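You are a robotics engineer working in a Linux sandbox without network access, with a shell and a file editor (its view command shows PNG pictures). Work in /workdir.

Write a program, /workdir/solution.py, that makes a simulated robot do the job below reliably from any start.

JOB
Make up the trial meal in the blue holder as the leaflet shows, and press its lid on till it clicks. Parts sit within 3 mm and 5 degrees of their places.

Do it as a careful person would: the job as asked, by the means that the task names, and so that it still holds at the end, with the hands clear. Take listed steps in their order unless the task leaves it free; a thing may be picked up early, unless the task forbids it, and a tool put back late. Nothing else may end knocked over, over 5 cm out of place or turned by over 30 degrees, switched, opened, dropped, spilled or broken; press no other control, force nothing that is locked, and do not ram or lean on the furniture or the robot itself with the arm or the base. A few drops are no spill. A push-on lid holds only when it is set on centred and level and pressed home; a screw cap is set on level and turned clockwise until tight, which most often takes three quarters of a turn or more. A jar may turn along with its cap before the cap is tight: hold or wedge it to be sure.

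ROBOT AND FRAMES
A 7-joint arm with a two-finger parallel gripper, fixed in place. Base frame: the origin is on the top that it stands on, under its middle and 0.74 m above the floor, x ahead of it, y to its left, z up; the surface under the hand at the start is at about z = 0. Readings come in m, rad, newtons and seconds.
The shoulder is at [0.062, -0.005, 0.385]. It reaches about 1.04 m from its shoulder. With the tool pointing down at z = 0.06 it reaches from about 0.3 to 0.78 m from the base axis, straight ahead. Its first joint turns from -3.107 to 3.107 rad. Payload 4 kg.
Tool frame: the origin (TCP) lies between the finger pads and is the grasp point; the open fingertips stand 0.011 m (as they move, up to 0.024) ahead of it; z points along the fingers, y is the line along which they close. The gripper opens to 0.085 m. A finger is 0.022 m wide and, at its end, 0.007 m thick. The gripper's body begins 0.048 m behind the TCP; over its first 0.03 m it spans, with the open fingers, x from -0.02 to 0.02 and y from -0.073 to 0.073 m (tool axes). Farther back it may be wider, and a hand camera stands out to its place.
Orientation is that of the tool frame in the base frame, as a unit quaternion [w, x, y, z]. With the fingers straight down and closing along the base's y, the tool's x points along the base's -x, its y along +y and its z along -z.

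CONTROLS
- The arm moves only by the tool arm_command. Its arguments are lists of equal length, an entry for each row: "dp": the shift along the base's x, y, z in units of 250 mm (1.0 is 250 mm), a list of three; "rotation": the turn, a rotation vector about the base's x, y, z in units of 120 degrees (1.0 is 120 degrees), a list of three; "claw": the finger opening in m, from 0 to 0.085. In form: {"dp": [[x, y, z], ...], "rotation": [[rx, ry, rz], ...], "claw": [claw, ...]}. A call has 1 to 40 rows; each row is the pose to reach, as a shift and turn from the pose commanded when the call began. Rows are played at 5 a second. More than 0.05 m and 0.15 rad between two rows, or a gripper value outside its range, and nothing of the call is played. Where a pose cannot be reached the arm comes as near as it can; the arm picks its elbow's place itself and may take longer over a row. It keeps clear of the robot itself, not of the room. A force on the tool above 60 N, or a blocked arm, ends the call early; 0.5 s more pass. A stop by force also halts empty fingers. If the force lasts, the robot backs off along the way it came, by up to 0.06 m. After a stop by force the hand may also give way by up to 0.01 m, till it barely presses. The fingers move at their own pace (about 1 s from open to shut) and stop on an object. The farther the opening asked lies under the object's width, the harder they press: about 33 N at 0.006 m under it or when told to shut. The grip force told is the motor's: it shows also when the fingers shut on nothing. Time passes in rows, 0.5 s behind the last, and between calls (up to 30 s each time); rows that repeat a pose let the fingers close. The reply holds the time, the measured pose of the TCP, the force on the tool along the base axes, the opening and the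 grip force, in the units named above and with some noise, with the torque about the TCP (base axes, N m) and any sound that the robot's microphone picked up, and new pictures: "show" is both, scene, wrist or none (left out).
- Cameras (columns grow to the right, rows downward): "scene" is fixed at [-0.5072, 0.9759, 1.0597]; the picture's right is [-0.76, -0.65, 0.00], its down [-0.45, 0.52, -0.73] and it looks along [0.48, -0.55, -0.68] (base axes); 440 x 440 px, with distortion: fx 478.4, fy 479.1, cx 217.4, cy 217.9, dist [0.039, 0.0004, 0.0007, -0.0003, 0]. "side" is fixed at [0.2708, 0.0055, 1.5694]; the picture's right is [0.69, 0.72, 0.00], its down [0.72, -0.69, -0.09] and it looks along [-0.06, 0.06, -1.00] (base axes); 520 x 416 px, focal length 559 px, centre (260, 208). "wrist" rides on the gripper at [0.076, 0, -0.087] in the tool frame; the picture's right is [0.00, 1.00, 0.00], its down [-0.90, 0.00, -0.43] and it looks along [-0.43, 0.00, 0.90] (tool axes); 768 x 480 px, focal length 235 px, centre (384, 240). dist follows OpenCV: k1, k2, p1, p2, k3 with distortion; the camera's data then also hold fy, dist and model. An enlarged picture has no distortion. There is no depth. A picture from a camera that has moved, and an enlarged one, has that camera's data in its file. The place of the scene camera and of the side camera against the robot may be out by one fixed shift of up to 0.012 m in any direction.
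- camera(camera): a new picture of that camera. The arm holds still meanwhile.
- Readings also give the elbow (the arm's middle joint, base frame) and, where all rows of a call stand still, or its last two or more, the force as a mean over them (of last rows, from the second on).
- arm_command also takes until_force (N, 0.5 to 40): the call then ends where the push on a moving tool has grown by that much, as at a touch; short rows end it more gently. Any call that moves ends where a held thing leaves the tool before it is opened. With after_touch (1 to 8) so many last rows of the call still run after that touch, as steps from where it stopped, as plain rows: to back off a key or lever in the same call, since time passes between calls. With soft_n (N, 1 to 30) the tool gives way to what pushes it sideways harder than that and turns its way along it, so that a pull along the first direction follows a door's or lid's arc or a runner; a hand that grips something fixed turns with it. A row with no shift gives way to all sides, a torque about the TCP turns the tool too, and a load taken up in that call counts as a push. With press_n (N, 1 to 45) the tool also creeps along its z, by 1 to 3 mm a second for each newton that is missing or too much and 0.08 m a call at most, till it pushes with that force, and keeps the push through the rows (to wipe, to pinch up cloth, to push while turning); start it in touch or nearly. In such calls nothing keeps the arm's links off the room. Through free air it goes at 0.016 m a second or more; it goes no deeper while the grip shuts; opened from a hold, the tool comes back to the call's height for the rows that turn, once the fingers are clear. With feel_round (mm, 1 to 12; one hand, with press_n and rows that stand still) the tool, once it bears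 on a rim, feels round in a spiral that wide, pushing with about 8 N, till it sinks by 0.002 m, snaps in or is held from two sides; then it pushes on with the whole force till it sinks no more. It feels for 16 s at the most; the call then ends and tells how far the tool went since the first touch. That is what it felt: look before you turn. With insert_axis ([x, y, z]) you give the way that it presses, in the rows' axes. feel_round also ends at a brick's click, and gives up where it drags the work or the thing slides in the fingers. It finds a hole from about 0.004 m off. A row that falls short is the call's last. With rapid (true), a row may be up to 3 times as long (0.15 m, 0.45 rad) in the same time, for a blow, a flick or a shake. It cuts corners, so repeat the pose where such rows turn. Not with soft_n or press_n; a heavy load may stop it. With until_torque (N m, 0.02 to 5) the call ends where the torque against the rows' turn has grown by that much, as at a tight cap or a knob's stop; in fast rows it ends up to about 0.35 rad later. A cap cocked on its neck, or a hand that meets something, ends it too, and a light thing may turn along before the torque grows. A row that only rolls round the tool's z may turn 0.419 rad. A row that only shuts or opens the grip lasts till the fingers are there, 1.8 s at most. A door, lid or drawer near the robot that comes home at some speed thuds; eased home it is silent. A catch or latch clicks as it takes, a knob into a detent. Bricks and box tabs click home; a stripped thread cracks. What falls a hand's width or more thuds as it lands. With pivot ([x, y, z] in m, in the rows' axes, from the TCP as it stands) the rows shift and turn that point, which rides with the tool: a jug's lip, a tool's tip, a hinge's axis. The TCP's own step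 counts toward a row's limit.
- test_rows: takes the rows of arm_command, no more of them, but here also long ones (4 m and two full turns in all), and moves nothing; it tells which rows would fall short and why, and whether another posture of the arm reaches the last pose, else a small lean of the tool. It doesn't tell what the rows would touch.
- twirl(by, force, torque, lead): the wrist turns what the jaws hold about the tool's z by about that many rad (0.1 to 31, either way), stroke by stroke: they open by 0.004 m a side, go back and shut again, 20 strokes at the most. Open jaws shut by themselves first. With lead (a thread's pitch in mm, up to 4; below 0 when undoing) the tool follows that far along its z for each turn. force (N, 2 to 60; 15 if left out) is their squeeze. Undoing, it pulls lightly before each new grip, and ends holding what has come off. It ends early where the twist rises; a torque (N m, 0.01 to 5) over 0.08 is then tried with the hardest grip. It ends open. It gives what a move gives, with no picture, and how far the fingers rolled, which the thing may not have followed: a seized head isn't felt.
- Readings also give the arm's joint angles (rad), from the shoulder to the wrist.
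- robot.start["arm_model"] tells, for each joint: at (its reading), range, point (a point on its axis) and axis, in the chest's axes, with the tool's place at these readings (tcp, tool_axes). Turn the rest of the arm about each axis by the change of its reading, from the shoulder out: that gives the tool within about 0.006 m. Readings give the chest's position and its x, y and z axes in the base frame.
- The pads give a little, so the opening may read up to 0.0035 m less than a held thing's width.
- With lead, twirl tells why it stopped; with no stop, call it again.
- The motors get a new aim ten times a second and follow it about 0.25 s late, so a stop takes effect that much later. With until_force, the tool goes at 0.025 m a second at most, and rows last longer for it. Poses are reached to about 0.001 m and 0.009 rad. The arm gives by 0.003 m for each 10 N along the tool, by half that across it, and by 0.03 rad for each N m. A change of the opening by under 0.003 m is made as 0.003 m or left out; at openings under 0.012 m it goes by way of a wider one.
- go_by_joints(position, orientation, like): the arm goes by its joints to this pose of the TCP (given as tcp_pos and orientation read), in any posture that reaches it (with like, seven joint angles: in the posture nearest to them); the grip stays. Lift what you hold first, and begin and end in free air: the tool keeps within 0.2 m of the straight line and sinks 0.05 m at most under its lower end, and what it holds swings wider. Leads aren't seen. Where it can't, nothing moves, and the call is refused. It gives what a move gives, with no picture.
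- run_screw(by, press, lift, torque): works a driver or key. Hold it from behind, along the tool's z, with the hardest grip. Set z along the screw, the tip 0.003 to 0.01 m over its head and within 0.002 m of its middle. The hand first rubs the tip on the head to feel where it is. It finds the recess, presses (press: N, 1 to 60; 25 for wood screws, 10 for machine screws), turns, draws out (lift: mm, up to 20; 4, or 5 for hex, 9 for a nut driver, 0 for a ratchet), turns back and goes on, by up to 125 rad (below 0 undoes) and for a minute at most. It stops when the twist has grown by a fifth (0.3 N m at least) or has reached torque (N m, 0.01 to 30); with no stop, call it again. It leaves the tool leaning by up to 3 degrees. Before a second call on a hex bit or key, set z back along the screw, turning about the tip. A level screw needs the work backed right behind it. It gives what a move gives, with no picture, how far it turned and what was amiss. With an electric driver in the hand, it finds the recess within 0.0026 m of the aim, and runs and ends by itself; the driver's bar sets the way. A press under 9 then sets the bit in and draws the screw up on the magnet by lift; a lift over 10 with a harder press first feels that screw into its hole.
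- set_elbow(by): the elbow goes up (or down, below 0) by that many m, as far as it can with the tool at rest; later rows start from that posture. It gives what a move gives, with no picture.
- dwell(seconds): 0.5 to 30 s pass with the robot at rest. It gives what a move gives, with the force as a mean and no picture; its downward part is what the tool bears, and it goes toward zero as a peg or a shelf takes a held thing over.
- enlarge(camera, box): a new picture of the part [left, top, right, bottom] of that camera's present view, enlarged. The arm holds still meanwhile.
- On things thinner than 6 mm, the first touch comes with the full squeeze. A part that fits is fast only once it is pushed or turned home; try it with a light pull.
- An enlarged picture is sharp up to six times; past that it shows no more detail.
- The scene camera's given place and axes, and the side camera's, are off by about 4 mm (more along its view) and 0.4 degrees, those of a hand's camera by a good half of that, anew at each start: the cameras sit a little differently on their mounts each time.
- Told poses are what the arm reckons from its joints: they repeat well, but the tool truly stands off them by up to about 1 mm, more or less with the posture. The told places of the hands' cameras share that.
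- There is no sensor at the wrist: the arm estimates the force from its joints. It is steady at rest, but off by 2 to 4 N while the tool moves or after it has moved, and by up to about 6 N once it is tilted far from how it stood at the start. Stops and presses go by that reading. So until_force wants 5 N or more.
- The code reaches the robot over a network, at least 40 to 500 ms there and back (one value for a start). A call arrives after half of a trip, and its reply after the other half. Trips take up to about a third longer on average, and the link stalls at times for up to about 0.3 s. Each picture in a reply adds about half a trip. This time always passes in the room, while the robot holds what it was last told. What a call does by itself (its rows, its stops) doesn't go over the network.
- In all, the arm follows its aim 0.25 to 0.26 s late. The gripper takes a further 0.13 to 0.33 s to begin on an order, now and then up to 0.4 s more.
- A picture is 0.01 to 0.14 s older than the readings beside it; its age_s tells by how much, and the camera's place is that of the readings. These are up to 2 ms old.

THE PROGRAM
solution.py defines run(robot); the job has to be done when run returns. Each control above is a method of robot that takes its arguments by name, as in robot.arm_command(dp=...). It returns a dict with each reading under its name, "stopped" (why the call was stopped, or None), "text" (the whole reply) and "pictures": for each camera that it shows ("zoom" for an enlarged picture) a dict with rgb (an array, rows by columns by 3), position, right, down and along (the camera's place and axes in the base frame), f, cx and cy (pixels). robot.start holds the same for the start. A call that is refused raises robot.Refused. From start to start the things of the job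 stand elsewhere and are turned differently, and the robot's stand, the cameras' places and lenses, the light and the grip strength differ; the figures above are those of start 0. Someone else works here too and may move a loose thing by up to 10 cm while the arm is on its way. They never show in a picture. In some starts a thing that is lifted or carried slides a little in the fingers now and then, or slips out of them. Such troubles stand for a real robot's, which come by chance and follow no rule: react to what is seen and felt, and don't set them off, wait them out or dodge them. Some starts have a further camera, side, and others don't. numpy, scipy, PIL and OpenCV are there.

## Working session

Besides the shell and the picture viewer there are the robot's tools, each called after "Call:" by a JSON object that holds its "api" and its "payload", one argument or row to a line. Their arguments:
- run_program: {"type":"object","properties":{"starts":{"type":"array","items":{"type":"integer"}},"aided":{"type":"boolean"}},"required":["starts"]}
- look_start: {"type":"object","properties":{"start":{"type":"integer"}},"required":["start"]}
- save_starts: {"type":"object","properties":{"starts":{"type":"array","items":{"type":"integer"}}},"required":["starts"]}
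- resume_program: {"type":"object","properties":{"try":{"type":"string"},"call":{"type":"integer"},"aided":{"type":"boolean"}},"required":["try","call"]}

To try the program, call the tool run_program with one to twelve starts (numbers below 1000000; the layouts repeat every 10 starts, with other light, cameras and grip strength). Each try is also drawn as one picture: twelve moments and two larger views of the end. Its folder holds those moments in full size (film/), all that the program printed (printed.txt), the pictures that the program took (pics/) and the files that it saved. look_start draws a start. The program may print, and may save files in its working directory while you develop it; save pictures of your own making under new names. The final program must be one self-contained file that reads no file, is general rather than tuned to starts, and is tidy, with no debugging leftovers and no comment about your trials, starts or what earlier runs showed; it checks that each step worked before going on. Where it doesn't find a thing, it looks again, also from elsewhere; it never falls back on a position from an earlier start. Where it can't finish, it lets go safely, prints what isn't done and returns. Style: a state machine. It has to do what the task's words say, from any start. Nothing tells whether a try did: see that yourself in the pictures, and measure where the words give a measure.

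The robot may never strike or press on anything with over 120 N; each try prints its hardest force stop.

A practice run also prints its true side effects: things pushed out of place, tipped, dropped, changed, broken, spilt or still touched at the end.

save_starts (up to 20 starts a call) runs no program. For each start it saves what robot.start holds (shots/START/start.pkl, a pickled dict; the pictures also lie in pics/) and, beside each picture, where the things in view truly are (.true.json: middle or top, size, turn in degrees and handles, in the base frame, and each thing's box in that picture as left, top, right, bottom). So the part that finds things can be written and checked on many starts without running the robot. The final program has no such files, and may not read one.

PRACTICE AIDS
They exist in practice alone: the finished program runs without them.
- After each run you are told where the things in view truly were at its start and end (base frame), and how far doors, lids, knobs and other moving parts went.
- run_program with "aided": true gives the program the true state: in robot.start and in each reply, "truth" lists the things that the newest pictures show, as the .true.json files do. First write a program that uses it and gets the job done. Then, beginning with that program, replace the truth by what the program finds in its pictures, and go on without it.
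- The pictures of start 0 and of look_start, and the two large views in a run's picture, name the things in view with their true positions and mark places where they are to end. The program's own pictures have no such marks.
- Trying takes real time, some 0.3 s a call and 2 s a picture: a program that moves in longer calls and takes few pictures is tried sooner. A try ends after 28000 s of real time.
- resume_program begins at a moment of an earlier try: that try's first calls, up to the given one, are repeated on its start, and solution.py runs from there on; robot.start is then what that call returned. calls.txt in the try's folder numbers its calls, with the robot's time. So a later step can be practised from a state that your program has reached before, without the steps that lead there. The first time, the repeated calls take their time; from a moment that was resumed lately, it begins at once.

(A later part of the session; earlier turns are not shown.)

```bash
cd /workdir; cat src/4_find.py
```

```text
# ------------------------------------------------------------------------------ finding things

def white_of(views):
    """The camera's colour cast, from the nearly grey surfaces in the views."""
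    rgb = np.concatenate([view.rgb[::6, ::6].reshape(-1, 3) for view in views])
    rgb = rgb[(rgb.min(1) > 50) & (rgb.max(1) < 235) & (rgb.min(1) > 0.7 * rgb.max(1))]
    return np.median(rgb / rgb.mean(1, keepdims=True), axis=0)


def find_slab(plan, mask, body):
    """Place of the patch of the mask that is most like the body seen from above, or None."""
    mask = cv2.morphologyEx(mask.astype(np.uint8), cv2.MORPH_OPEN, np.ones((3, 3)))
    count, labels, stats, _ = cv2.connectedComponentsWithStats(mask)
    size, best = 2 * body[:, :2].max(0), (0.07, None)
    for label in range(1, count):
        if stats[label, cv2.CC_STAT_AREA] * plan.cell ** 2 > 0.4 * size.prod():
            cells = plan.points[labels == label][:, :2].astype(np.float32)
            (x, y), (a, b), degrees = cv2.minAreaRect(cells)
            miss = np.abs([max(a, b), min(a, b)] - size).sum()
            if miss < best[0]:
                best = (miss, np.array([x, y, 0, np.radians(degrees + 90 * (b > a))]))
    return best[1]


def fit_flat(views, body, place, signal, reaches, rough=0.0005, usable=None):
    """Refine x, y and yaw of a level thing; returns its place and how well it fits."""
    def place_at(values):
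        return np.array([values[0], values[1], place[2], values[2] * 10])

    values, fit = fit_body(views, lambda trial: put(body, place_at(trial)),
                           [place[0], place[1], place[3] / 10],
                           [(signal, reach) for reach in reaches], rough, usable=usable)
    return place_at(values), fit


def find_fingertips(view):
    """The pixel at which the slit between the shut fingers meets their front edge."""
    picture = cv2.GaussianBlur(np.log(view.rgb + 20), (0, 0), 1.5)
    x, y = view.pixels(view.tcp + view.tool_axes @ FINGERTIPS).astype(int)
    pad = int(0.04 * view.focal)
    slit = np.median(picture[y + 2 * pad:y + 3 * pad, x - 2 * pad:x + 2 * pad].sum(2), axis=0)
    x += ndimage.gaussian_filter1d(slit, pad / 8, order=2, mode="nearest").argmax() - 2 * pad
    steps = np.abs(np.diff(picture[y - 2 * pad:y + 2 * pad, x - pad:x + pad], axis=0)).sum(2)
    return np.array([x + 0.5, y + np.percentile(steps, 25, axis=1).argmax() - 2 * pad + 1])


def fit_holder(views, fingers, place):
    """The holder's place and how well it fits; sets the camera's error of mounting with it."""
    camera, seen = fingers.camera, find_fingertips(fingers)

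    def shape(values):
        camera.error = values[3:] * [1, 1, 1, 2, 2, 2]
        return put(HOLDER, [values[0], values[1], 0, values[2] * 10])

    def prior(values):
        tips = fingers.pixels(fingers.tcp + fingers.tool_axes @ FINGERTIPS)
        return np.r_[values[3:] / 0.0025, 3 * (tips - seen)]

    values, fit = fit_body(views, shape, np.r_[place[:2], place[3] / 10, np.zeros(6)],
                           [("blue", reach) for reach in (0.018, 0.008, 0.003, 0.002)], prior=prior)
    return np.array([values[0], values[1], 0, values[2] * 10]), fit


def leaflet_face(place, margin=0.0):
    """Corners of the leaflet's board, whose place is the middle of its lower edge."""
    slope = np.array([0, np.sin(LEAFLET_LEAN), np.cos(LEAFLET_LEAN)])
    side = np.array([LEAFLET_WIDTH / 2 + margin, 0, 0])
    return put([i * side + k * slope for i in (-1, 1)
                for k in (-margin, LEAFLET_LENGTH + margin)], place)


def find_leaflet(views, holder):
    """Place of the leaning board behind the holder, from its print seen in stereo, or None."""
    plan = Plan(views, np.r_[put((0, 0.33, 0.13), holder), holder[3]], (0.45, 0.3), 0.0012)
    sift, marks = cv2.SIFT_create(), []
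    for view, layer in zip(views, plan.layers("line")):
        keys, looks = sift.detectAndCompute(np.nan_to_num(np.exp(layer) / 3.2).astype(np.uint8), None)
        if len(keys) > 1:
            columns, rows = np.round([key.pt for key in keys]).astype(int).T
            marks.append((view.eye, plan.points[rows, columns] - view.eye, looks))
    cloud = [np.empty((0, 3))]
    for (eye_a, rays_a, looks_a), (eye_b, rays_b, looks_b) in itertools.combinations(marks, 2):
        pairs = [(m.queryIdx, m.trainIdx) for m, n in cv2.BFMatcher().knnMatch(looks_a, looks_b, 2)
                 if m.distance < 0.85 * n.distance]
        if pairs:
            a, b = rays_a[np.array(pairs)[:, 0]], rays_b[np.array(pairs)[:, 1]]
            normal = np.cross(a, b)
            square = (normal ** 2).sum(1) + 1e-12
            met = eye_a + a * ((np.cross(eye_b - eye_a, b) * normal).sum(1) / square)[:, None]
            gap = np.abs(normal @ (eye_b - eye_a)) / np.sqrt(square)
            cloud.append(met[(gap < 0.004) & (met[:, 2] > 0.02) & (met[:, 2] < 0.28)])
    cloud, support, place = np.concatenate(cloud), 11, None
    for yaw in holder[3] + np.radians(np.arange(-45, 46)):
        u, v, z = (cloud @ turn(yaw)).T
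        v = v - z * np.tan(LEAFLET_LEAN)
        together = np.abs(v - v[:, None]) < 0.005
        if together.sum(1).max(initial=0) > support:
            on_board = together[together.sum(1).argmax()]
            support = on_board.sum()
            middle = np.percentile(u[on_board], [6, 94]).mean()
            place = np.r_[turn(yaw) @ [middle, np.median(v[on_board]), 0], yaw]
    if place is None:
        return None
    # The board's side edges lie where its white falls off to the table on both sides.
    offsets = np.arange(-0.12, 0.12, 0.002)
    heights = np.linspace(0.01, 0.12, 12)[:, None] * [0, np.tan(LEAFLET_LEAN), 1]

    def strip(u):
        points = put(heights + (offsets + u)[:, None, None] * [1, 0, 0], place)
        return np.array([view.sample("light", points) for view in views])

    steps = [median(np.moveaxis(strip(side * (LEAFLET_WIDTH / 2 - 0.004))
                                - strip(side * (LEAFLET_WIDTH / 2 + 0.004)), 1, -1
                                ).reshape(-1, len(offsets))) for side in (-1, 1)]
    match = ndimage.gaussian_filter1d(np.nan_to_num(steps).clip(-0.2, 0.2).sum(0), 1)
    return np.r_[put((offsets[match.argmax()], 0, 0), place), place[3]]


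def tray_way_round(views, place):
    """The tray's place with its yaw turned so that the dividers lie where they show."""
    def edges(yaw):
        total = 0.0
        for (u0, u1), (v0, v1) in DIVIDERS[1:]:
            lengthwise = u1 - u0 > v1 - v0
            along = np.linspace(-0.035, 0.035, 30)[:, None, None] * [lengthwise, not lengthwise, 0]
            across = np.linspace(-0.004, 0.004, 17)[:, None] * [not lengthwise, lengthwise, 0]
            points = put(along + across + [(u0 + u1) / 2, (v0 + v1) / 2, DIVIDER_TOP - 0.001],
                         np.r_[place[:3], yaw])
            for view in views:
                total += np.nansum(np.abs(median(np.diff(view.sample("line", points)))))
        return total

    return np.r_[place[:3], max(place[3], wrap(place[3] + np.pi), key=edges)]


def plain_table(plan):
    return (plan.map("tint") < 0.15) & (plan.map("dark") < 0.8)


def find_lid(plan):
    """Place of the faint rectangle of the lid's rim on the plain parts of a plan, or None."""
    layers, plain = plan.layers("line"), plain_table(plan)
    half, best = (LID[:, :2].max(0) - 0.001) / plan.cell, (0.0, None)
    slopes = [np.gradient(layers, axis=axis) for axis in (2, 1)]
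    tensor = np.dstack([np.nan_to_num(median(a * b / (slopes[0] ** 2 + slopes[1] ** 2 + 2e-4)))
                        for a, b in itertools.combinations_with_replacement(slopes, 2)])
    tensor = cv2.GaussianBlur(tensor, (0, 0), 0.002 / plan.cell)
    side = int(np.hypot(*plain.shape))
    stack = np.dstack([tensor[..., 0] - tensor[..., 2], 2 * tensor[..., 1], plain]).astype(np.float32)
    for yaw in np.radians(np.arange(0, 180, 2.0)):
        back = np.c_[turn(yaw)[:2, :2], plan.half / plan.cell - turn(yaw)[:2, :2].sum(1) * side / 2]
        turned = cv2.warpAffine(stack, back, (side, side), flags=cv2.WARP_INVERSE_MAP + 1)
        crosswise = turned[..., 0] * np.float32(np.cos(2 * yaw)) + turned[..., 1] * np.float32(np.sin(2 * yaw))
        length, width = (1.9 * half).astype(int)
        ends, sides = cv2.blur(crosswise, (1, width)), cv2.blur(-crosswise, (length, 1))
        four = [np.roll(ends, round(k * half[0]), 1) for k in (-1, 1)] \
            + [np.roll(sides, round(k * half[1]), 0) for k in (-1, 1)]
        score = np.prod(np.clip(four, 0.003, None), axis=0) ** 0.25
        score *= cv2.blur(turned[..., 2], (length, width)) > 0.8
        row, column = np.unravel_index(score.argmax(), score.shape)
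        if score.max() > best[0]:
            centre = (back @ [column, row, 1]) * plan.cell - plan.half
            best = (score.max(), np.r_[put(np.r_[centre, 0], plan.place)[:2], 0, plan.place[3] + yaw])
    return best[1]


def find_mats(plan):
    """The strongly coloured boards that parts lie on, as obstacles."""
    coloured = (plan.map("tint") > 0.25) & ~(plan.map("blue") > 0.06)
    coloured = cv2.morphologyEx(coloured.astype(np.uint8), cv2.MORPH_CLOSE, np.ones((3, 3)))
    wider_than_food = np.ones((round(0.04 / plan.cell),) * 2)
    count, labels, stats, _ = cv2.connectedComponentsWithStats(
        cv2.morphologyEx(coloured, cv2.MORPH_OPEN, wider_than_food))
    mats = []
    for label in range(1, count):
        (x, y), (a, b), degrees = cv2.minAreaRect(plan.points[labels == label][:, :2].astype(np.float32))
        if 0.09 < min(a, b) and max(a, b) < 0.32:
            mats.append(Solid((x, y, 0), (a / 2, b / 2, MAT_TOP + 0.001),
                              turn(np.radians(degrees)), 0.003))
    return mats


def peaks_of(plan, scores, least):
    """Pieces at the peaks of each food's map of scores, the plainest first."""
    peaks, pieces = [], []
    for food, score in scores.items():
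        score = cv2.GaussianBlur(np.nan_to_num(score), (0, 0), 0.002 / plan.cell)
        highest = ndimage.maximum_filter(score, round(food.radius / plan.cell))
        peaks += [Piece(food, plan.points[row, column] * [1, 1, 0], score[row, column])
                  for row, column in np.argwhere((score == highest) & (score > least))]
    for peak in sorted(peaks, key=lambda peak: -peak.score):
        if all(apart(peak.foot, other.foot) > 0.7 * (peak.food.radius + other.food.radius)
               for other in pieces):
            pieces.append(peak)
            if peak.food is MEATBALL and redness(plan.views, peak.foot + UP * plan.place[2]) > 0.345:
                peak.food = GRAVY
    return pieces


def redness(views, point):
    """How strong the colour round a point is; gravy's is stronger than meat's."""
    ring = rings((0.004, 0), (0.008, 0), (0.011, 0), count=12) + point
    r, g, b = np.concatenate([np.exp(view.sample("colour", ring)) - 20 for view in views]).T
    return np.nanpercentile(np.r_[(r - b) / (r + g + b + 1), 0], 90)


def find_pieces(plan, close):
    """The portions of food that lie on the table.  From afar, rice shows only as a pale spot."""
    scores = {food: plan.spots(plan.map(food.signal), food.radius)
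              for food in (MEATBALL, PEAS) + (RICE,) * close}
    pieces = peaks_of(plan, scores, 0.03)
    if not close:
        pale = peaks_of(plan, {RICE: plan.spots(plan.map("cream"), 0.9 * RICE.radius)}, 0.015)
        pieces += [hint for hint in pale if all(apart(hint.foot, p.foot) > 0.03 for p in pieces)]
    return pieces


def find_contents(views, tray):
    """The portions of food that lie in the tray, close as they may be to one another."""
    plan = Plan(views, raised(tray, 0.022), np.add(TRAY_INSIDE, 0.012), 0.001)
    red, green = plan.map("red") > 0.06, plan.map("green") > 0.02
    pale = (plan.map("grain") > 0.03) & (plan.map("dark") < 0.7) & ~red & ~green
    scores = {}
    for food, mask in ((MEATBALL, red), (PEAS, green), (RICE, pale)):
        disc = cv2.getStructuringElement(cv2.MORPH_ELLIPSE, (round(2 * food.radius / plan.cell) | 1,) * 2)
        scores[food] = cv2.filter2D(mask * 1.0, -1, disc / disc.sum(), borderType=cv2.BORDER_CONSTANT)
    return [piece for piece in peaks_of(plan, scores, 0.65)
            if (np.abs(local(piece.foot, tray)[:2]) < TRAY_INSIDE).all()]


def recognise(pieces, known):
    """The pieces, with what is known of those that lay in the same places before."""
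    for piece, old in itertools.product(pieces, known):
        if apart(old.foot, piece.foot) < 0.012 and old.food.signal == piece.food.signal:
            piece.food, piece.sure, piece.failures = old.food, old.sure, old.failures
    return pieces


def body_of(food, foot, tilt=(0, 0)):
    middle = UP * food.height / 2
    return Rotation.from_rotvec([*tilt, 0]).apply(food.body - middle) + middle + foot


def stages_for(food):
    return [(food.signal, 0.009), (food.signal, 0.004), ("colour", 0.002)]


def fit_piece(views, food, foot, level=None, stages=None):
    """An upright portion fitted to its silhouettes, on a level or, with none given, at any height."""
    fixed = [] if level is None else [level]
    values, fit = fit_body(views, lambda free: food.body + np.r_[free, fixed],
                           foot[:3 - len(fixed)], stages or stages_for(food))
    return Piece(food, np.r_[values, fixed], fit)


def fit_tilted(views, food, foot):
    """The best fit of a portion that lies askew, as on the edge of a mat."""
    pieces = []
    for tilt in rings((0.4, 0), count=6)[:, :2] / 50:
        values, fit = fit_body(views, lambda free: body_of(food, free[:3], free[3:] * 50),
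                               np.r_[foot, tilt], stages_for(food),
                               prior=lambda free: (free[3:] - tilt) / 0.004)
        pieces.append(Piece(food, values[:3], fit, tuple(values[3:] * 50)))
    return max(pieces, key=lambda piece: piece.score)


def red_food(views, foot):
    """Whether a red portion has the shape and colour of a meatball or of a gravy pellet."""
    ball, pellet = fit_piece(views, MEATBALL, foot), fit_tilted(views, GRAVY, foot)
    brown = 3 * (0.36 - redness(views, ball.middle))
    return MEATBALL if ball.score + brown > pellet.score - 0.06 else GRAVY
```

```bash
cd /workdir; cat src/5_motion.py
```

```text
# ------------------------------------------------------------------------------------- motion

SHOULDER = np.array([0.06, 0.0, 0.385])
UPPER_ARM, FOREARM, HAND_LENGTH = 0.4208, 0.3143, 0.3095
OPEN, PAD_GIVE = 0.085, 0.000145     # widest opening; how far the pads give for each newton
STAND = corners((0.11, 0.17, 0.07), (0.11, 0.17, 0.10)) + [0.01, 0.04, 0]
ROBOT = [Solid((0.01, 0.04, 0.085), (0.11, 0.17, 0.021), radius=0.006),     # plate of the stand
         Solid((0.01, 0.0, 0.0), (0, 0, 0.07), radius=0.115),               # its pedestal
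         Solid((0.06, 0.0, 0.2), (0, 0, 0.25), radius=0.07),                # the arm's foot
         Solid((-0.045, 0.175, 0.5), (0, 0, 0.4), radius=0.045)]            # the mast


class Trouble(Exception):
    """A step did not go as it should."""


def tip(width):
    """How far the fingertips stand ahead of the TCP at this opening."""
    return np.sqrt(0.05715 ** 2 - (width / 2 - 0.006) ** 2) - 0.03315


def hand_balls(width):
    """Balls (x, y, z, radius) in tool axes that stand for the hand at this opening."""
    pad, end = width / 2, tip(width)
    finger = [(x, pad + y, end - z, 0.0) for x in np.linspace(-0.011, 0.011, 7)
              for y, z in ((0, 0), (0.0065, 0), (0.0132, 0.010), (0.0132, 0.020))]
    side = finger + [(0, pad + 0.008, end - 0.028, 0.012), (0, pad + 0.020, end - 0.046, 0.016),
                     (0, pad / 2 + 0.036, -0.052, 0.020), (0, 0.050, -0.076, 0.022),
                     (0, 0.018, -0.068, 0.022), (0.045, 0.022, -0.157, 0.038)]
    middle = [(0, 0, -0.112, 0.042), (-0.030, 0, -0.102, 0.030), (0.082, 0, -0.092, 0.021),
              (0.066, 0, -0.120, 0.028), (0, 0, -0.17, 0.05), (0, 0, -0.23, 0.05),
              (0, 0, -0.30, 0.058)]
    return np.array(side + [(x, -y, z, r) for x, y, z, r in side] + middle)


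def hand_axes(poses):
    """The tool's axes, as columns, at these poses."""
    heading, lean = np.asarray(poses)[..., 3], np.asarray(poses)[..., 4]
    ch, sh, cl, sl = np.cos(heading), np.sin(heading), np.cos(lean), np.sin(lean)
    rows = ((ch * cl, sh, -ch * sl), (sh * cl, -ch, -sh * sl), (-sl, 0 * sl, -cl))
    return np.stack([np.stack(row, -1) for row in rows], -2)


def polar(poses):
    """Poses as bearing and distance from the arm's axis, height, roll against the bearing, lean."""
    x, y, z, heading, lean = np.moveaxis(np.asarray(poses), -1, 0)
    bearing = np.arctan2(y, x - SHOULDER[0])
    return np.stack([bearing, np.hypot(y, x - SHOULDER[0]), z, wrap(heading - bearing), lean], -1)


def unpolar(states):
    bearing, distance, z, roll, lean = np.moveaxis(np.asarray(states), -1, 0)
    return np.stack([SHOULDER[0] + distance * np.cos(bearing), distance * np.sin(bearing), z,
                     bearing + roll, lean], -1)


def poses_with(tool_point, targets, headings, leans):
    """All poses, for the given headings and leans, that bring a tool point to a target."""
    targets = np.reshape(targets, (-1, 3))
    which, heading, lean = (a.ravel() for a in np.meshgrid(range(len(targets)), headings, leans))
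    poses = np.c_[targets[which], heading, lean]
    poses[:, :3] -= hand_axes(poses) @ tool_point
    return poses


def posture(poses):
    """Joint angles for these poses with the elbow upright (rough, where the hand leans aside)."""
    fingers = hand_axes(poses)[..., 2]
    x, y, z = np.moveaxis(poses[..., :3] - HAND_LENGTH * fingers - SHOULDER, -1, 0)
    bearing, span = np.arctan2(y, x), np.sqrt(x * x + y * y + z * z)
    elbow = np.arccos(((span ** 2 - UPPER_ARM ** 2 - FOREARM ** 2)
                       / (2 * UPPER_ARM * FOREARM)).clip(-1, 1))
    shoulder = np.arccos(z / span) - np.arctan2(FOREARM * np.sin(elbow),
                                                UPPER_ARM + FOREARM * np.cos(elbow))
    outward = fingers[..., 0] * np.cos(bearing) + fingers[..., 1] * np.sin(bearing)
    wrist = np.pi / 2 + np.arctan2(-fingers[..., 2], outward) - shoulder - elbow
    zero = 0 * bearing
    return np.stack([bearing, shoulder, zero, elbow, zero, wrist, wrap(poses[..., 3] - bearing)], -1)


def reachable(poses, spare=0.0):
    """Whether the arm gets to these poses, with so many radians to spare at its joints."""
    _, _, _, elbow, _, wrist, roll = np.moveaxis(posture(poses), -1, 0)
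    return ((elbow > 0.22 + 2 * spare) & (elbow < 2.51 - spare) & (np.abs(wrist) < 2.0 - spare)
            & (np.maximum(np.abs(roll), np.abs(polar(poses)[..., 3])) < 2.8 - spare))


def clearance(poses, balls, solids):
    """Least distance of the balls, riding with the tool, from the table and the solids."""
    points = poses[..., None, :3] + balls[:, :3] @ np.swapaxes(hand_axes(poses), -1, -2)
    gaps = points[..., 2] - balls[:, 3]
    lowest = gaps.reshape(-1, len(balls)).min(0, initial=np.inf)
    for solid in solids:
        low = lowest < solid.top + 0.02
        gaps[..., low] = np.minimum(gaps[..., low],
                                    solid.distance(points[..., low, :]) - balls[low, 3])
    return gaps.min(-1)


def rows_through(stations, step=0.036):
    """Poses a row apart along polar stations, with a gentle start and stop."""
    stations = np.array(stations)
    legs = np.diff(stations, axis=0)
    sweep = legs[:, 0] * np.maximum(stations[1:, 1], stations[:-1, 1])
    shifts = np.linalg.norm([sweep, legs[:, 1], legs[:, 2]], axis=0) / step
    turns = np.maximum(np.hypot(legs[:, 0] + legs[:, 3], legs[:, 4]), np.abs(legs[:, 0])) / 0.125
    marks = np.r_[0, np.cumsum(np.maximum(shifts, turns) + 1e-6)]
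    count = np.arange(1, np.ceil(marks[-1]) + 3)
    pace = np.minimum(np.minimum(count, count[::-1]) / 3 + 0.1, 1).cumsum()
    return unpolar(np.array([np.interp(pace / pace[-1] * marks[-1], marks, column)
                             for column in stations.T]).T)


def route(start, goal, balls, solids):
    """Rows of the shortest way found from start to goal that keeps the balls off the solids."""
    a, b = polar(start), polar(goal)
    needed = min(0.004, clearance(np.array([start, goal]), balls, solids).min() - 0.001)
    ways = [[a, b]] + [[a, a + swing, b + swing, b]
                       for swing in np.outer([-0.25, -0.12, 0.12, 0.25], np.eye(5)[0])]
    for distance, rise in itertools.product((None, 0.3, 0.38, 0.48), (0, 0.05, 0.12, 0.22, 0.32)):
        def via(state, roll=None):
            return np.array([state[0], distance or state[1], max(state[2], min(a[2], b[2]) + rise),
                             state[3] if roll is None else roll, state[4]])

        ways += [[a, via(a), b], [a, via(b), b], [a, via((a + b) / 2), b], [a, via(a), via(b), b],
                 [a, via(a, b[3]), b], [a, via(b, a[3]), b], [a, via(a), via(b, a[3]), via(b), b],
                 [a, via(a), via(a, b[3]), via(b), b]]
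    for way in sorted(ways, key=lambda way: len(rows_through(way, 0.02))
                      + 60 * max(state[2] for state in way) + len(way)):
        rows = rows_through(way, 0.015)
        if (reachable(rows) | ~reachable(start)).all() \
                and clearance(rows, balls, solids).min() >= needed:
            return rows_through(way)
    return None


class Arm:
    """Plays poses as rows, and keeps track of the pose that is commanded."""

    def __init__(self, robot):
        self.robot, self.claw, self.reading = robot, OPEN, robot.start
        self.stiffness, self.clicked = 4500.0, False    # of the grip, in N/m; whether a click was heard
        self.take_measured()

    def take_measured(self):
        self.at, self.axes = self.tcp, rotation_of(self.reading)

    @property
    def tcp(self):
        return np.array(self.reading["tcp_pos"])

    @property
    def pose(self):
        heading = np.arctan2(self.axes[0, 1], -self.axes[1, 1])
        return np.r_[self.at, heading, np.arcsin(-self.axes[2, 0])]

    @property
    def measured(self):
        return np.r_[self.tcp, self.pose[3:]]

    @property
    def holds(self):
        return self.reading["grip_force"] > 1.0 and self.reading["gripper_width"] > 0.002

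    def play(self, poses, **options):
        """Play the poses; returns why the robot stopped early, or None."""
        poses, self.clicked = np.array(poses), False
        while len(poses):
            axes = hand_axes(poses[:40])
            turns = Rotation.from_matrix(axes @ self.axes.T).as_rotvec()
            count = np.r_[np.linalg.norm(turns, axis=1) > 2.8, True].argmax()
            self.reading = self.robot.arm_command(
                dp=((poses[:count, :3] - self.at) / 0.25).tolist(),
                rotation=(turns[:count] / np.radians(120)).tolist(),
                claw=[float(self.claw)] * count, **options)
            self.at, self.axes, poses = poses[count - 1, :3], axes[count - 1], poses[count:]
            self.clicked |= any(sound in str(self.reading.get("heard")) for sound in ("snap", "click"))
            if self.reading["stopped"] or "out of reach" in self.reading["text"]:
                self.take_measured()
                return self.reading["stopped"] or "out of reach"
        return None

    def follow(self, rows, exact=False):
        """Play rows through free air, and make sure that the hand has got to the last."""
        goal = rows[-1]
        for _ in range(3):
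            stopped = self.play(list(rows) + [goal])
            if stopped:
                raise Trouble(stopped)
            turned = Rotation.from_matrix(rotation_of(self.reading) @ self.axes.T).magnitude()
            miss = max(np.linalg.norm(self.tcp - self.at), turned / 15)
            if miss < (0.0006 if exact else 0.002):
                return
            self.play([goal])
            self.take_measured()
            rows = self.line(goal)
        if miss > 0.003:
            raise Trouble("the hand does not get to its pose")

    def line(self, goal, step=0.02):
        return rows_through([polar(self.pose), polar(goal)], step)

    def rise(self, by):
        self.follow(self.line(raised(self.pose, by)))

    def touch(self, goal, force=6.0, step=0.005):
        """Go to the goal slowly; returns whether the hand met something on the way."""
        start = self.pose
        count = int(np.linalg.norm(goal[:3] - start[:3]) / step) + 1
        change = np.r_[goal[:3] - start[:3], wrap(goal[3:] - start[3:])]
        stopped = self.play([start + change * k / count for k in range(1, count + 1)],
                            until_force=force)
        if stopped and "left the tool" in stopped:
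            raise Trouble(stopped)
        return bool(stopped)

    def grip(self, width):
        """Drive the fingers to this opening; returns the opening and the force they then have."""
        self.claw = width
        for _ in range(3):
            if not self.play([self.pose] * 3):
                break
        return self.reading["gripper_width"], self.reading["grip_force"]

    def hold(self, width, force):
        """Close on a thing of this width with about this force; returns whether it is held."""
        opening, force = self.grip(width - force * (1 / self.stiffness + PAD_GIVE))
        if not self.holds:
            opening, force = self.grip(self.claw - 0.003)
        if self.holds and opening - self.claw > 0.002:
            self.stiffness = force / (opening - self.claw)
        return self.holds

    def straighten(self):
        """Bring the elbow back upright, with the hand where it is."""
        pose = self.pose
        quaternion = np.roll(Rotation.from_matrix(hand_axes(pose)).as_quat(), 1)
        try:
            self.reading = self.robot.go_by_joints(position=pose[:3].tolist(),
                                                   orientation=quaternion.tolist(),
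                                                   like=posture(pose).tolist())
        except self.robot.Refused:
            return
        self.take_measured()
```

```bash
cd /workdir; cat src/6_plan.py
```

```text
# -------------------------------------------------------------------------------------- plans

HEADINGS = np.radians(np.arange(0, 360, 15))
LEANS = np.radians([0, 4, 8, 12, 16, 20, 25, -6, -12, -18, -24])
FEW_LEANS = np.radians([0, 12, -12, 25, -24])
DROPS = np.r_[np.arange(0.0005, 0.016, 0.001), np.arange(0.017, 0.04, 0.003)]
LET_GO = 0.0035     # how much wider than a piece the fingers open to let it go
PUSH_COST = 11.0    # what speaks against putting a piece down beside its slot and pushing it there
# Ways to push, as opening, tool point, heading against the push, and lean: with the pad of one
# open finger, or with the edge of the shut fingers.
PUSHERS = ([(width, (0, side * width / 2, tip(width)), -side * np.pi / 2, lean)
            for lean in FEW_LEANS for width in (OPEN, 0.070) for side in (1, -1)]
           + [(0.0, (side * 0.011, 0, tip(0.0)), (side < 0) * np.pi, lean)
              for lean in FEW_LEANS for side in (1, -1) if side * lean <= 0])
DOUBTFUL = 0.027    # a piece that scored less may not be there


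@dataclass
class Load:
    """What the hand holds."""
    body: np.ndarray    # its points in its own axes
    foot: np.ndarray    # the origin of these, in tool axes
    yaw: float = 0.0    # against the hand's heading
    lean: float = 0.0   # of the hand, at which it is level

    @classmethod
    def taken(cls, body, place, pose):
        return cls(body, (place[:3] - pose[:3]) @ hand_axes(pose), place[3] - pose[3], pose[4])

    def slid(self, by):
        return replace(self, foot=self.foot + [by, 0, 0])

    def points(self):
        """Its points in tool axes."""
        return self.body @ turn(self.yaw).T @ hand_axes([0, 0, 0, 0, self.lean]) + self.foot

    def balls(self):
        points = self.points()
        if len(points) < 16:
            points = np.concatenate([a + np.outer([0, 0.25, 0.5, 0.75], b - a)
                                     for a, b in zip(points, np.roll(points, 1, 0))])
        return np.pad(points[::len(points) // 49 + 1], ((0, 0), (0, 1)))

    def pose_for(self, place):
        """The hand's pose at which it stands level at this place."""
        return poses_with(self.foot, place[:3], [place[3] - self.yaw], [self.lean])[0]


def camera_pixels(poses, points):
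    """Where the points show in the hand camera's whole picture at these poses."""
    ahead = ((points - poses[..., None, :3]) @ hand_axes(poses) - CAMERA_AT) @ CAMERA_AXES.T
    return CAMERA_SIZE / 2 + CAMERA_FOCAL * ahead[..., :2] / ahead[..., 2:].clip(1e-3)


def strain(poses):
    """What speaks against poses for the arm's sake."""
    return 0.6 * np.abs(polar(poses)[..., 3]) + 2 * ~reachable(poses, 0.1)


@dataclass
class Scene:
    """What is known of the table, and the poses that can be chosen on it."""
    holder: np.ndarray = None
    leaflet: np.ndarray = None
    tray: np.ndarray = None
    lid: np.ndarray = None
    table: Plan = None
    mats: list = field(default_factory=list)
    loose: list = field(default_factory=list)       # pieces on the table
    inside: list = field(default_factory=list)      # pieces in the seated tray

    def solids(self, but=None):
        solids = ROBOT + self.mats + [piece.solid() for piece in self.loose + self.inside
                                      if piece is not but and piece.score > DOUBTFUL]
        for place, solids_of in ((self.holder, holder_solids), (self.leaflet, leaflet_solids),
                                 (self.tray, tray_solids), (self.lid, lid_solids)):
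            if place is not None and place is not but:
                solids = solids + solids_of(place)
        return solids

    def near(self, point, but=None):
        return [solid for solid in self.solids(but)
                if solid.distance(point + np.outer([0, 0.15], UP)).min() < 0.15]

    def blinds(self):
        """What hides parts of the table from above."""
        foot = rings((0.07, 0.1), (0.07, 0.3), count=8) + SHOULDER * [1, 1, 0]
        return [STAND, foot, leaflet_face(self.leaflet, 0.006)]

    def in_holder(self, piece):
        return (np.abs(local(piece.foot, self.holder)[:2]) < HOLDER[:, :2].max(0) - 0.005).all()

    def filling(self, food):
        """Each slot of a food, with the piece in the tray that belongs there or None."""
        frame = np.r_[(self.tray[:3] + raised(self.holder, HOLDER_FLOOR)[:3]) / 2, self.tray[3]]
        slots = put(np.c_[food.slots, [TRAY_FLOOR] * len(food.slots)], frame)
        pieces = [piece for piece in self.inside if piece.food is food]
        costs = [apart(slots, piece.foot).clip(0, 0.005) + 1e-5 * np.arange(len(slots))
                 for piece in pieces]
        owners = {k: pieces[i] for i, k in zip(*linear_sum_assignment(np.reshape(costs, (-1, len(slots)))))}
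        return [(slot, owners.get(k)) for k, slot in enumerate(slots)]

    def has_room(self, piece, feet, overlap):
        """Whether a piece would be clear of all else on these feet, but for so much overlap."""
        girth = rings((piece.food.radius - overlap, piece.food.height / 2), count=16)
        points = np.reshape(feet, (-1, 1, 3)) + girth
        return all(solid.distance(points).min() > 0 for solid in self.near(piece.foot, piece))

    def lies_flat(self, piece):
        """Whether a piece in the tray stands on its floor, and not on another or on a divider."""
        return piece.score > 0.45 and self.has_room(piece, piece.foot, 0.006)

    def free_spot(self, radius, but=None):
        """A bare place on the table, in easy reach, for a thing of this radius."""
        plan = self.table
        room = cv2.distanceTransform(plain_table(plan).astype(np.uint8), cv2.DIST_L2, 5) * plan.cell
        spots = plan.points[::4, ::4][room[::4, ::4] > radius + 0.005] * [1, 1, 0]
        spots = spots[(np.abs(apart(spots, SHOULDER) - 0.43) < 0.15) & (apart(spots, self.holder) > 0.13)]
        if len(spots) == 0:
            raise Trouble("there is no free spot on the table")
        gaps = np.min([solid.distance(spots + UP * 0.008) for solid in self.solids(but)], axis=0)
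        return spots[(apart(spots, self.holder) - 20 * gaps.clip(None, radius + 0.035)).argmin()]

    def viewpoints(self, points, eye, now, balls):
        """Poses that have the points in the camera's sight, those with it nearest to eye first."""
        shifts = np.r_[[0 * UP], rings((0.03, 0), (0.07, 0), (0.13, 0), count=8)]
        eyes = eye + shifts + np.multiply.outer([0, 0.04, 0.09, 0.16], UP)[:, None]
        poses = poses_with(CAMERA_AT, eyes, HEADINGS[::2], LEANS)
        poses = poses[reachable(poses, 0.08)]
        pixels = camera_pixels(poses, points)
        poses = poses[((pixels > 6) & (pixels < (CAMERA_SIZE[0] - 6, FINGER_ROW))).all((1, 2))]
        eyes = poses[:, :3] + hand_axes(poses) @ CAMERA_AT
        rolls = polar(poses)[:, 3]
        cost = (30 * np.linalg.norm((eyes - eye) * [1, 1, 0.5], axis=1) + np.abs(poses[:, 4])
                + 0.4 * np.abs(rolls) + 0.3 * np.abs(rolls - polar(now)[3])
                + 2 * (0.25 - posture(poses)[:, 1]).clip(0))
        solids, screens = self.solids(), ROBOT + leaflet_solids(self.leaflet)[:1]
        for k in np.argsort(cost)[:400]:
            sight = np.linspace(points.mean(0), eyes[k], 12)[2:]
            if min(screen.distance(sight).min() for screen in screens) > 0.012 \
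                    and clearance(poses[k], balls, solids) > 0.015:
                yield poses[k]

    def release(self, piece, load, spot, drops=DROPS):
        """The best pose at which to let a piece go over a spot, and what speaks against it."""
        feet = spot + np.outer(drops - load.body[:, 2].min(), UP)
        poses = poses_with(load.foot, feet, self.holder[3] + HEADINGS, [load.lean])
        poses = poses[reachable(poses) & reachable(raised(poses, 0.04))]
        if len(poses) == 0:
            return None, np.inf
        room = clearance(poses, hand_balls(2 * piece.food.radius + LET_GO), self.near(spot, piece))
        cost = (piece.food.bounce * (poses[:, 2] - poses[:, 2].min()) + strain(poses)
                + 300 * (0.003 - room).clip(0) + np.where(room > 0, 0, np.inf))
        return poses[cost.argmin()], cost.min()

    def push(self, piece, slot):
        """How to push a piece to its slot: poses to begin, end and leave at, opening; or None."""
        food, gap = piece.food, slot - piece.foot
        solids, best, least = self.near(piece.foot, piece), None, 600 * apart(slot, piece.foot) + 2
        for swerve in np.radians([0, 3, -3, 7, -7, 13, -13, 22, -22, 33, -33]):
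            bearing = np.arctan2(gap[1], gap[0]) + swerve
            ahead, aside = turn(bearing).T[:2]
            way, miss = np.linspace(0, gap @ ahead, 6)[:, None] * ahead, 1000 * abs(gap @ aside)
            if miss > least or not self.has_room(piece, piece.foot + way[1:], 0.004):
                continue
            way[0] = -0.002 * ahead
            pads = np.array([piece.foot - food.radius * ahead + shift * aside + UP * (food.height - bite)
                             for shift in (0, 0.003, -0.003) for bite in food.bites])
            for width, point, heading, lean in PUSHERS:
                paths = poses_with(point, pads, [bearing + heading], [lean])
                paths = paths[:, None] + np.pad(way, ((0, 0), (0, 2)))
                if miss + abs(lean) > least or not reachable(np.r_[paths, raised(paths, 0.045)]).all():
                    continue
                room = clearance(paths, hand_balls(width), solids).min(1)
                cost = (miss + abs(lean) + 0.1 * strain(paths).max(1) + 0.05 * np.arange(len(pads))
                        + 100 * (0.002 - room).clip(0) + np.where(room > 0, 0, np.inf))
                if cost.min() < least:
                    first, last = paths[cost.argmin(), [0, -1]]
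                    best, least = (first, last, last - np.r_[0.0015 * ahead, 0, 0], width), cost.min()
        return best

    def touch_up(self, piece, slot):
        """The same for the tips of the shut fingers, which need no room beside the piece.

        A flat top is dragged along under them; a ball is pushed high on its side.
        """
        gap = (slot - piece.foot) * [1, 1, 0]
        bearing, start = np.arctan2(gap[1], gap[0]), 0 * gap
        if piece.food is MEATBALL:
            start = -0.0017 * turn(bearing)[:, 0]
            headings = bearing + np.radians([0, 15, -15, 30, -30])
            poses = [poses_with((0, side * 0.0138, tip(0.0) + 0.0125), piece.middle,
                                headings + side * np.pi / 2, LEANS) for side in (1, -1)]
        else:
            poses = [poses_with((FINGERTIPS[0] * np.sign(lean), 0, tip(0.0) - 0.0013),
                                piece.foot + UP * piece.food.height, HEADINGS, [lean])
                     for lean in LEANS]
        paths = np.concatenate(poses)[:, None] + np.pad([start, gap], ((0, 0), (0, 2)))
        paths = paths[(reachable(paths) & reachable(raised(paths, 0.045))).all(1)]
        if len(paths) == 0 or not self.has_room(piece, np.linspace(piece.foot, slot, 5)[1:], 0.005):
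            return None
        room = clearance(paths, hand_balls(0.0), self.near(piece.foot, piece)).min(1)
        cost = (3 * np.abs(paths[:, 0, 4]) + np.abs(np.cos(paths[:, 0, 3] - bearing)) * start.any()
                + 0.2 * strain(paths).max(1) + 300 * (0.002 - room).clip(0))
        first, last = paths[cost.argmin()]
        return (first, last, last, 0.0) if room[cost.argmin()] > -0.0015 else None

    def shove(self, piece, slot):
        """The better of the two ways to shift a piece to its slot, or None."""
        if piece.food is not MEATBALL and apart(piece.foot, slot) < 0.008:
            return self.touch_up(piece, slot) or self.push(piece, slot)
        return self.push(piece, slot) or self.touch_up(piece, slot)

    def landing(self, piece, slot):
        """Where to let a piece go, over its slot or beside it, and what speaks against that."""
        food = piece.food
        scene = replace(self, inside=[other for other in self.inside if other is not piece])
        grasps = poses_with((0, 0, tip(2 * food.radius)), UP * (food.height - food.bites[-1]), [0], FEW_LEANS)

        def against(spot, drops):
            return min(scene.release(piece, Load.taken(food.body, np.zeros(4), grasp), spot, drops)[1]
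                       + 4 * abs(grasp[4]) for grasp in grasps)

        best, least = slot, against(slot, DROPS)
        for offset, quarter in itertools.product(np.arange(0.008, 0.027, 0.003), range(4)):
            spot = put((offset, 0, 0), np.r_[slot, self.tray[3] + quarter * np.pi / 2])
            if PUSH_COST < least and scene.has_room(Piece(food, spot), spot, 0.0025):
                cost = PUSH_COST + 100 * offset + against(spot, DROPS[:4])
                if cost < least and scene.push(Piece(food, spot), slot):
                    best, least = spot, cost
        return best, least - (best is not slot) * PUSH_COST

    def grasp(self, piece, spot, now):
        """The best way to take a piece that is to be let go over the spot: pose and opening."""
        food, width, best, least = piece.food, 2 * piece.food.radius, None, np.inf
        solids, headings = self.near(piece.foot, piece), self.holder[3] + HEADINGS
        if np.any(piece.tilt):      # the pads must come to its round side
            headings = np.arctan2(*piece.tilt[::-1]) + np.add.outer([-1.57, 1.57], [-0.2, 0, 0.2]).ravel()
        for lean, bite in itertools.product(LEANS, food.bites):
            own = 4 * abs(lean) + 400 * (food.bites[0] - bite)
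            tips = piece.foot + UP * (food.height - bite)
            grasps = poses_with((0, 0, tip(width)), tips, headings, [lean])
            grasps = grasps[reachable(grasps) & reachable(raised(grasps, 0.06))]
            if len(grasps) == 0 or own > least:
                continue
            own += self.release(piece, Load.taken(food.body, np.r_[piece.foot, 0], grasps[0]), spot)[1]
            above = clearance(raised(grasps, 0.055), hand_balls(width + 0.016), solids)
            for play in (0.016, 0.007):
                room = clearance(grasps, np.r_[hand_balls(width), hand_balls(width + play)], solids)
                room = np.minimum(room, above)
                cost = (min(own, 200) + 2 * (play < 0.01) + 200 * (0.005 - room).clip(0) + strain(grasps)
                        + 0.3 * np.abs(polar(grasps)[:, 3] - polar(now)[3]) + np.where(room > 0, 0, np.inf))
                if cost.min() < least:
                    best, least = (grasps[cost.argmin()], width + play), cost.min()
        return best

    def grasp_flat(self, body, place, grips, width, goals):
        """The best pose at which to take the tray or the lid, for one of the goals, or None.

        Each grip is a point of it for the fingertips, and a heading in its axes.
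        """
        solids, balls, best, least = self.solids(place), hand_balls(width + 0.02), None, np.inf
        for (*point, heading), lean, goal in itertools.product(grips, LEANS, goals):
            grasp = poses_with((0, 0, tip(width)), put(point, place), [place[3] + heading], [lean])[0]
            release = Load.taken(body, place, grasp).pose_for(goal)
            poses = np.array([grasp, release, raised(grasp, 0.06), raised(release, 0.05)])
            cost = strain(poses).sum() + 4 * abs(lean)
            if cost < least and reachable(poses).all() and clearance(poses, balls, solids).min() > 0:
                best, least = grasp, cost
        return best
```

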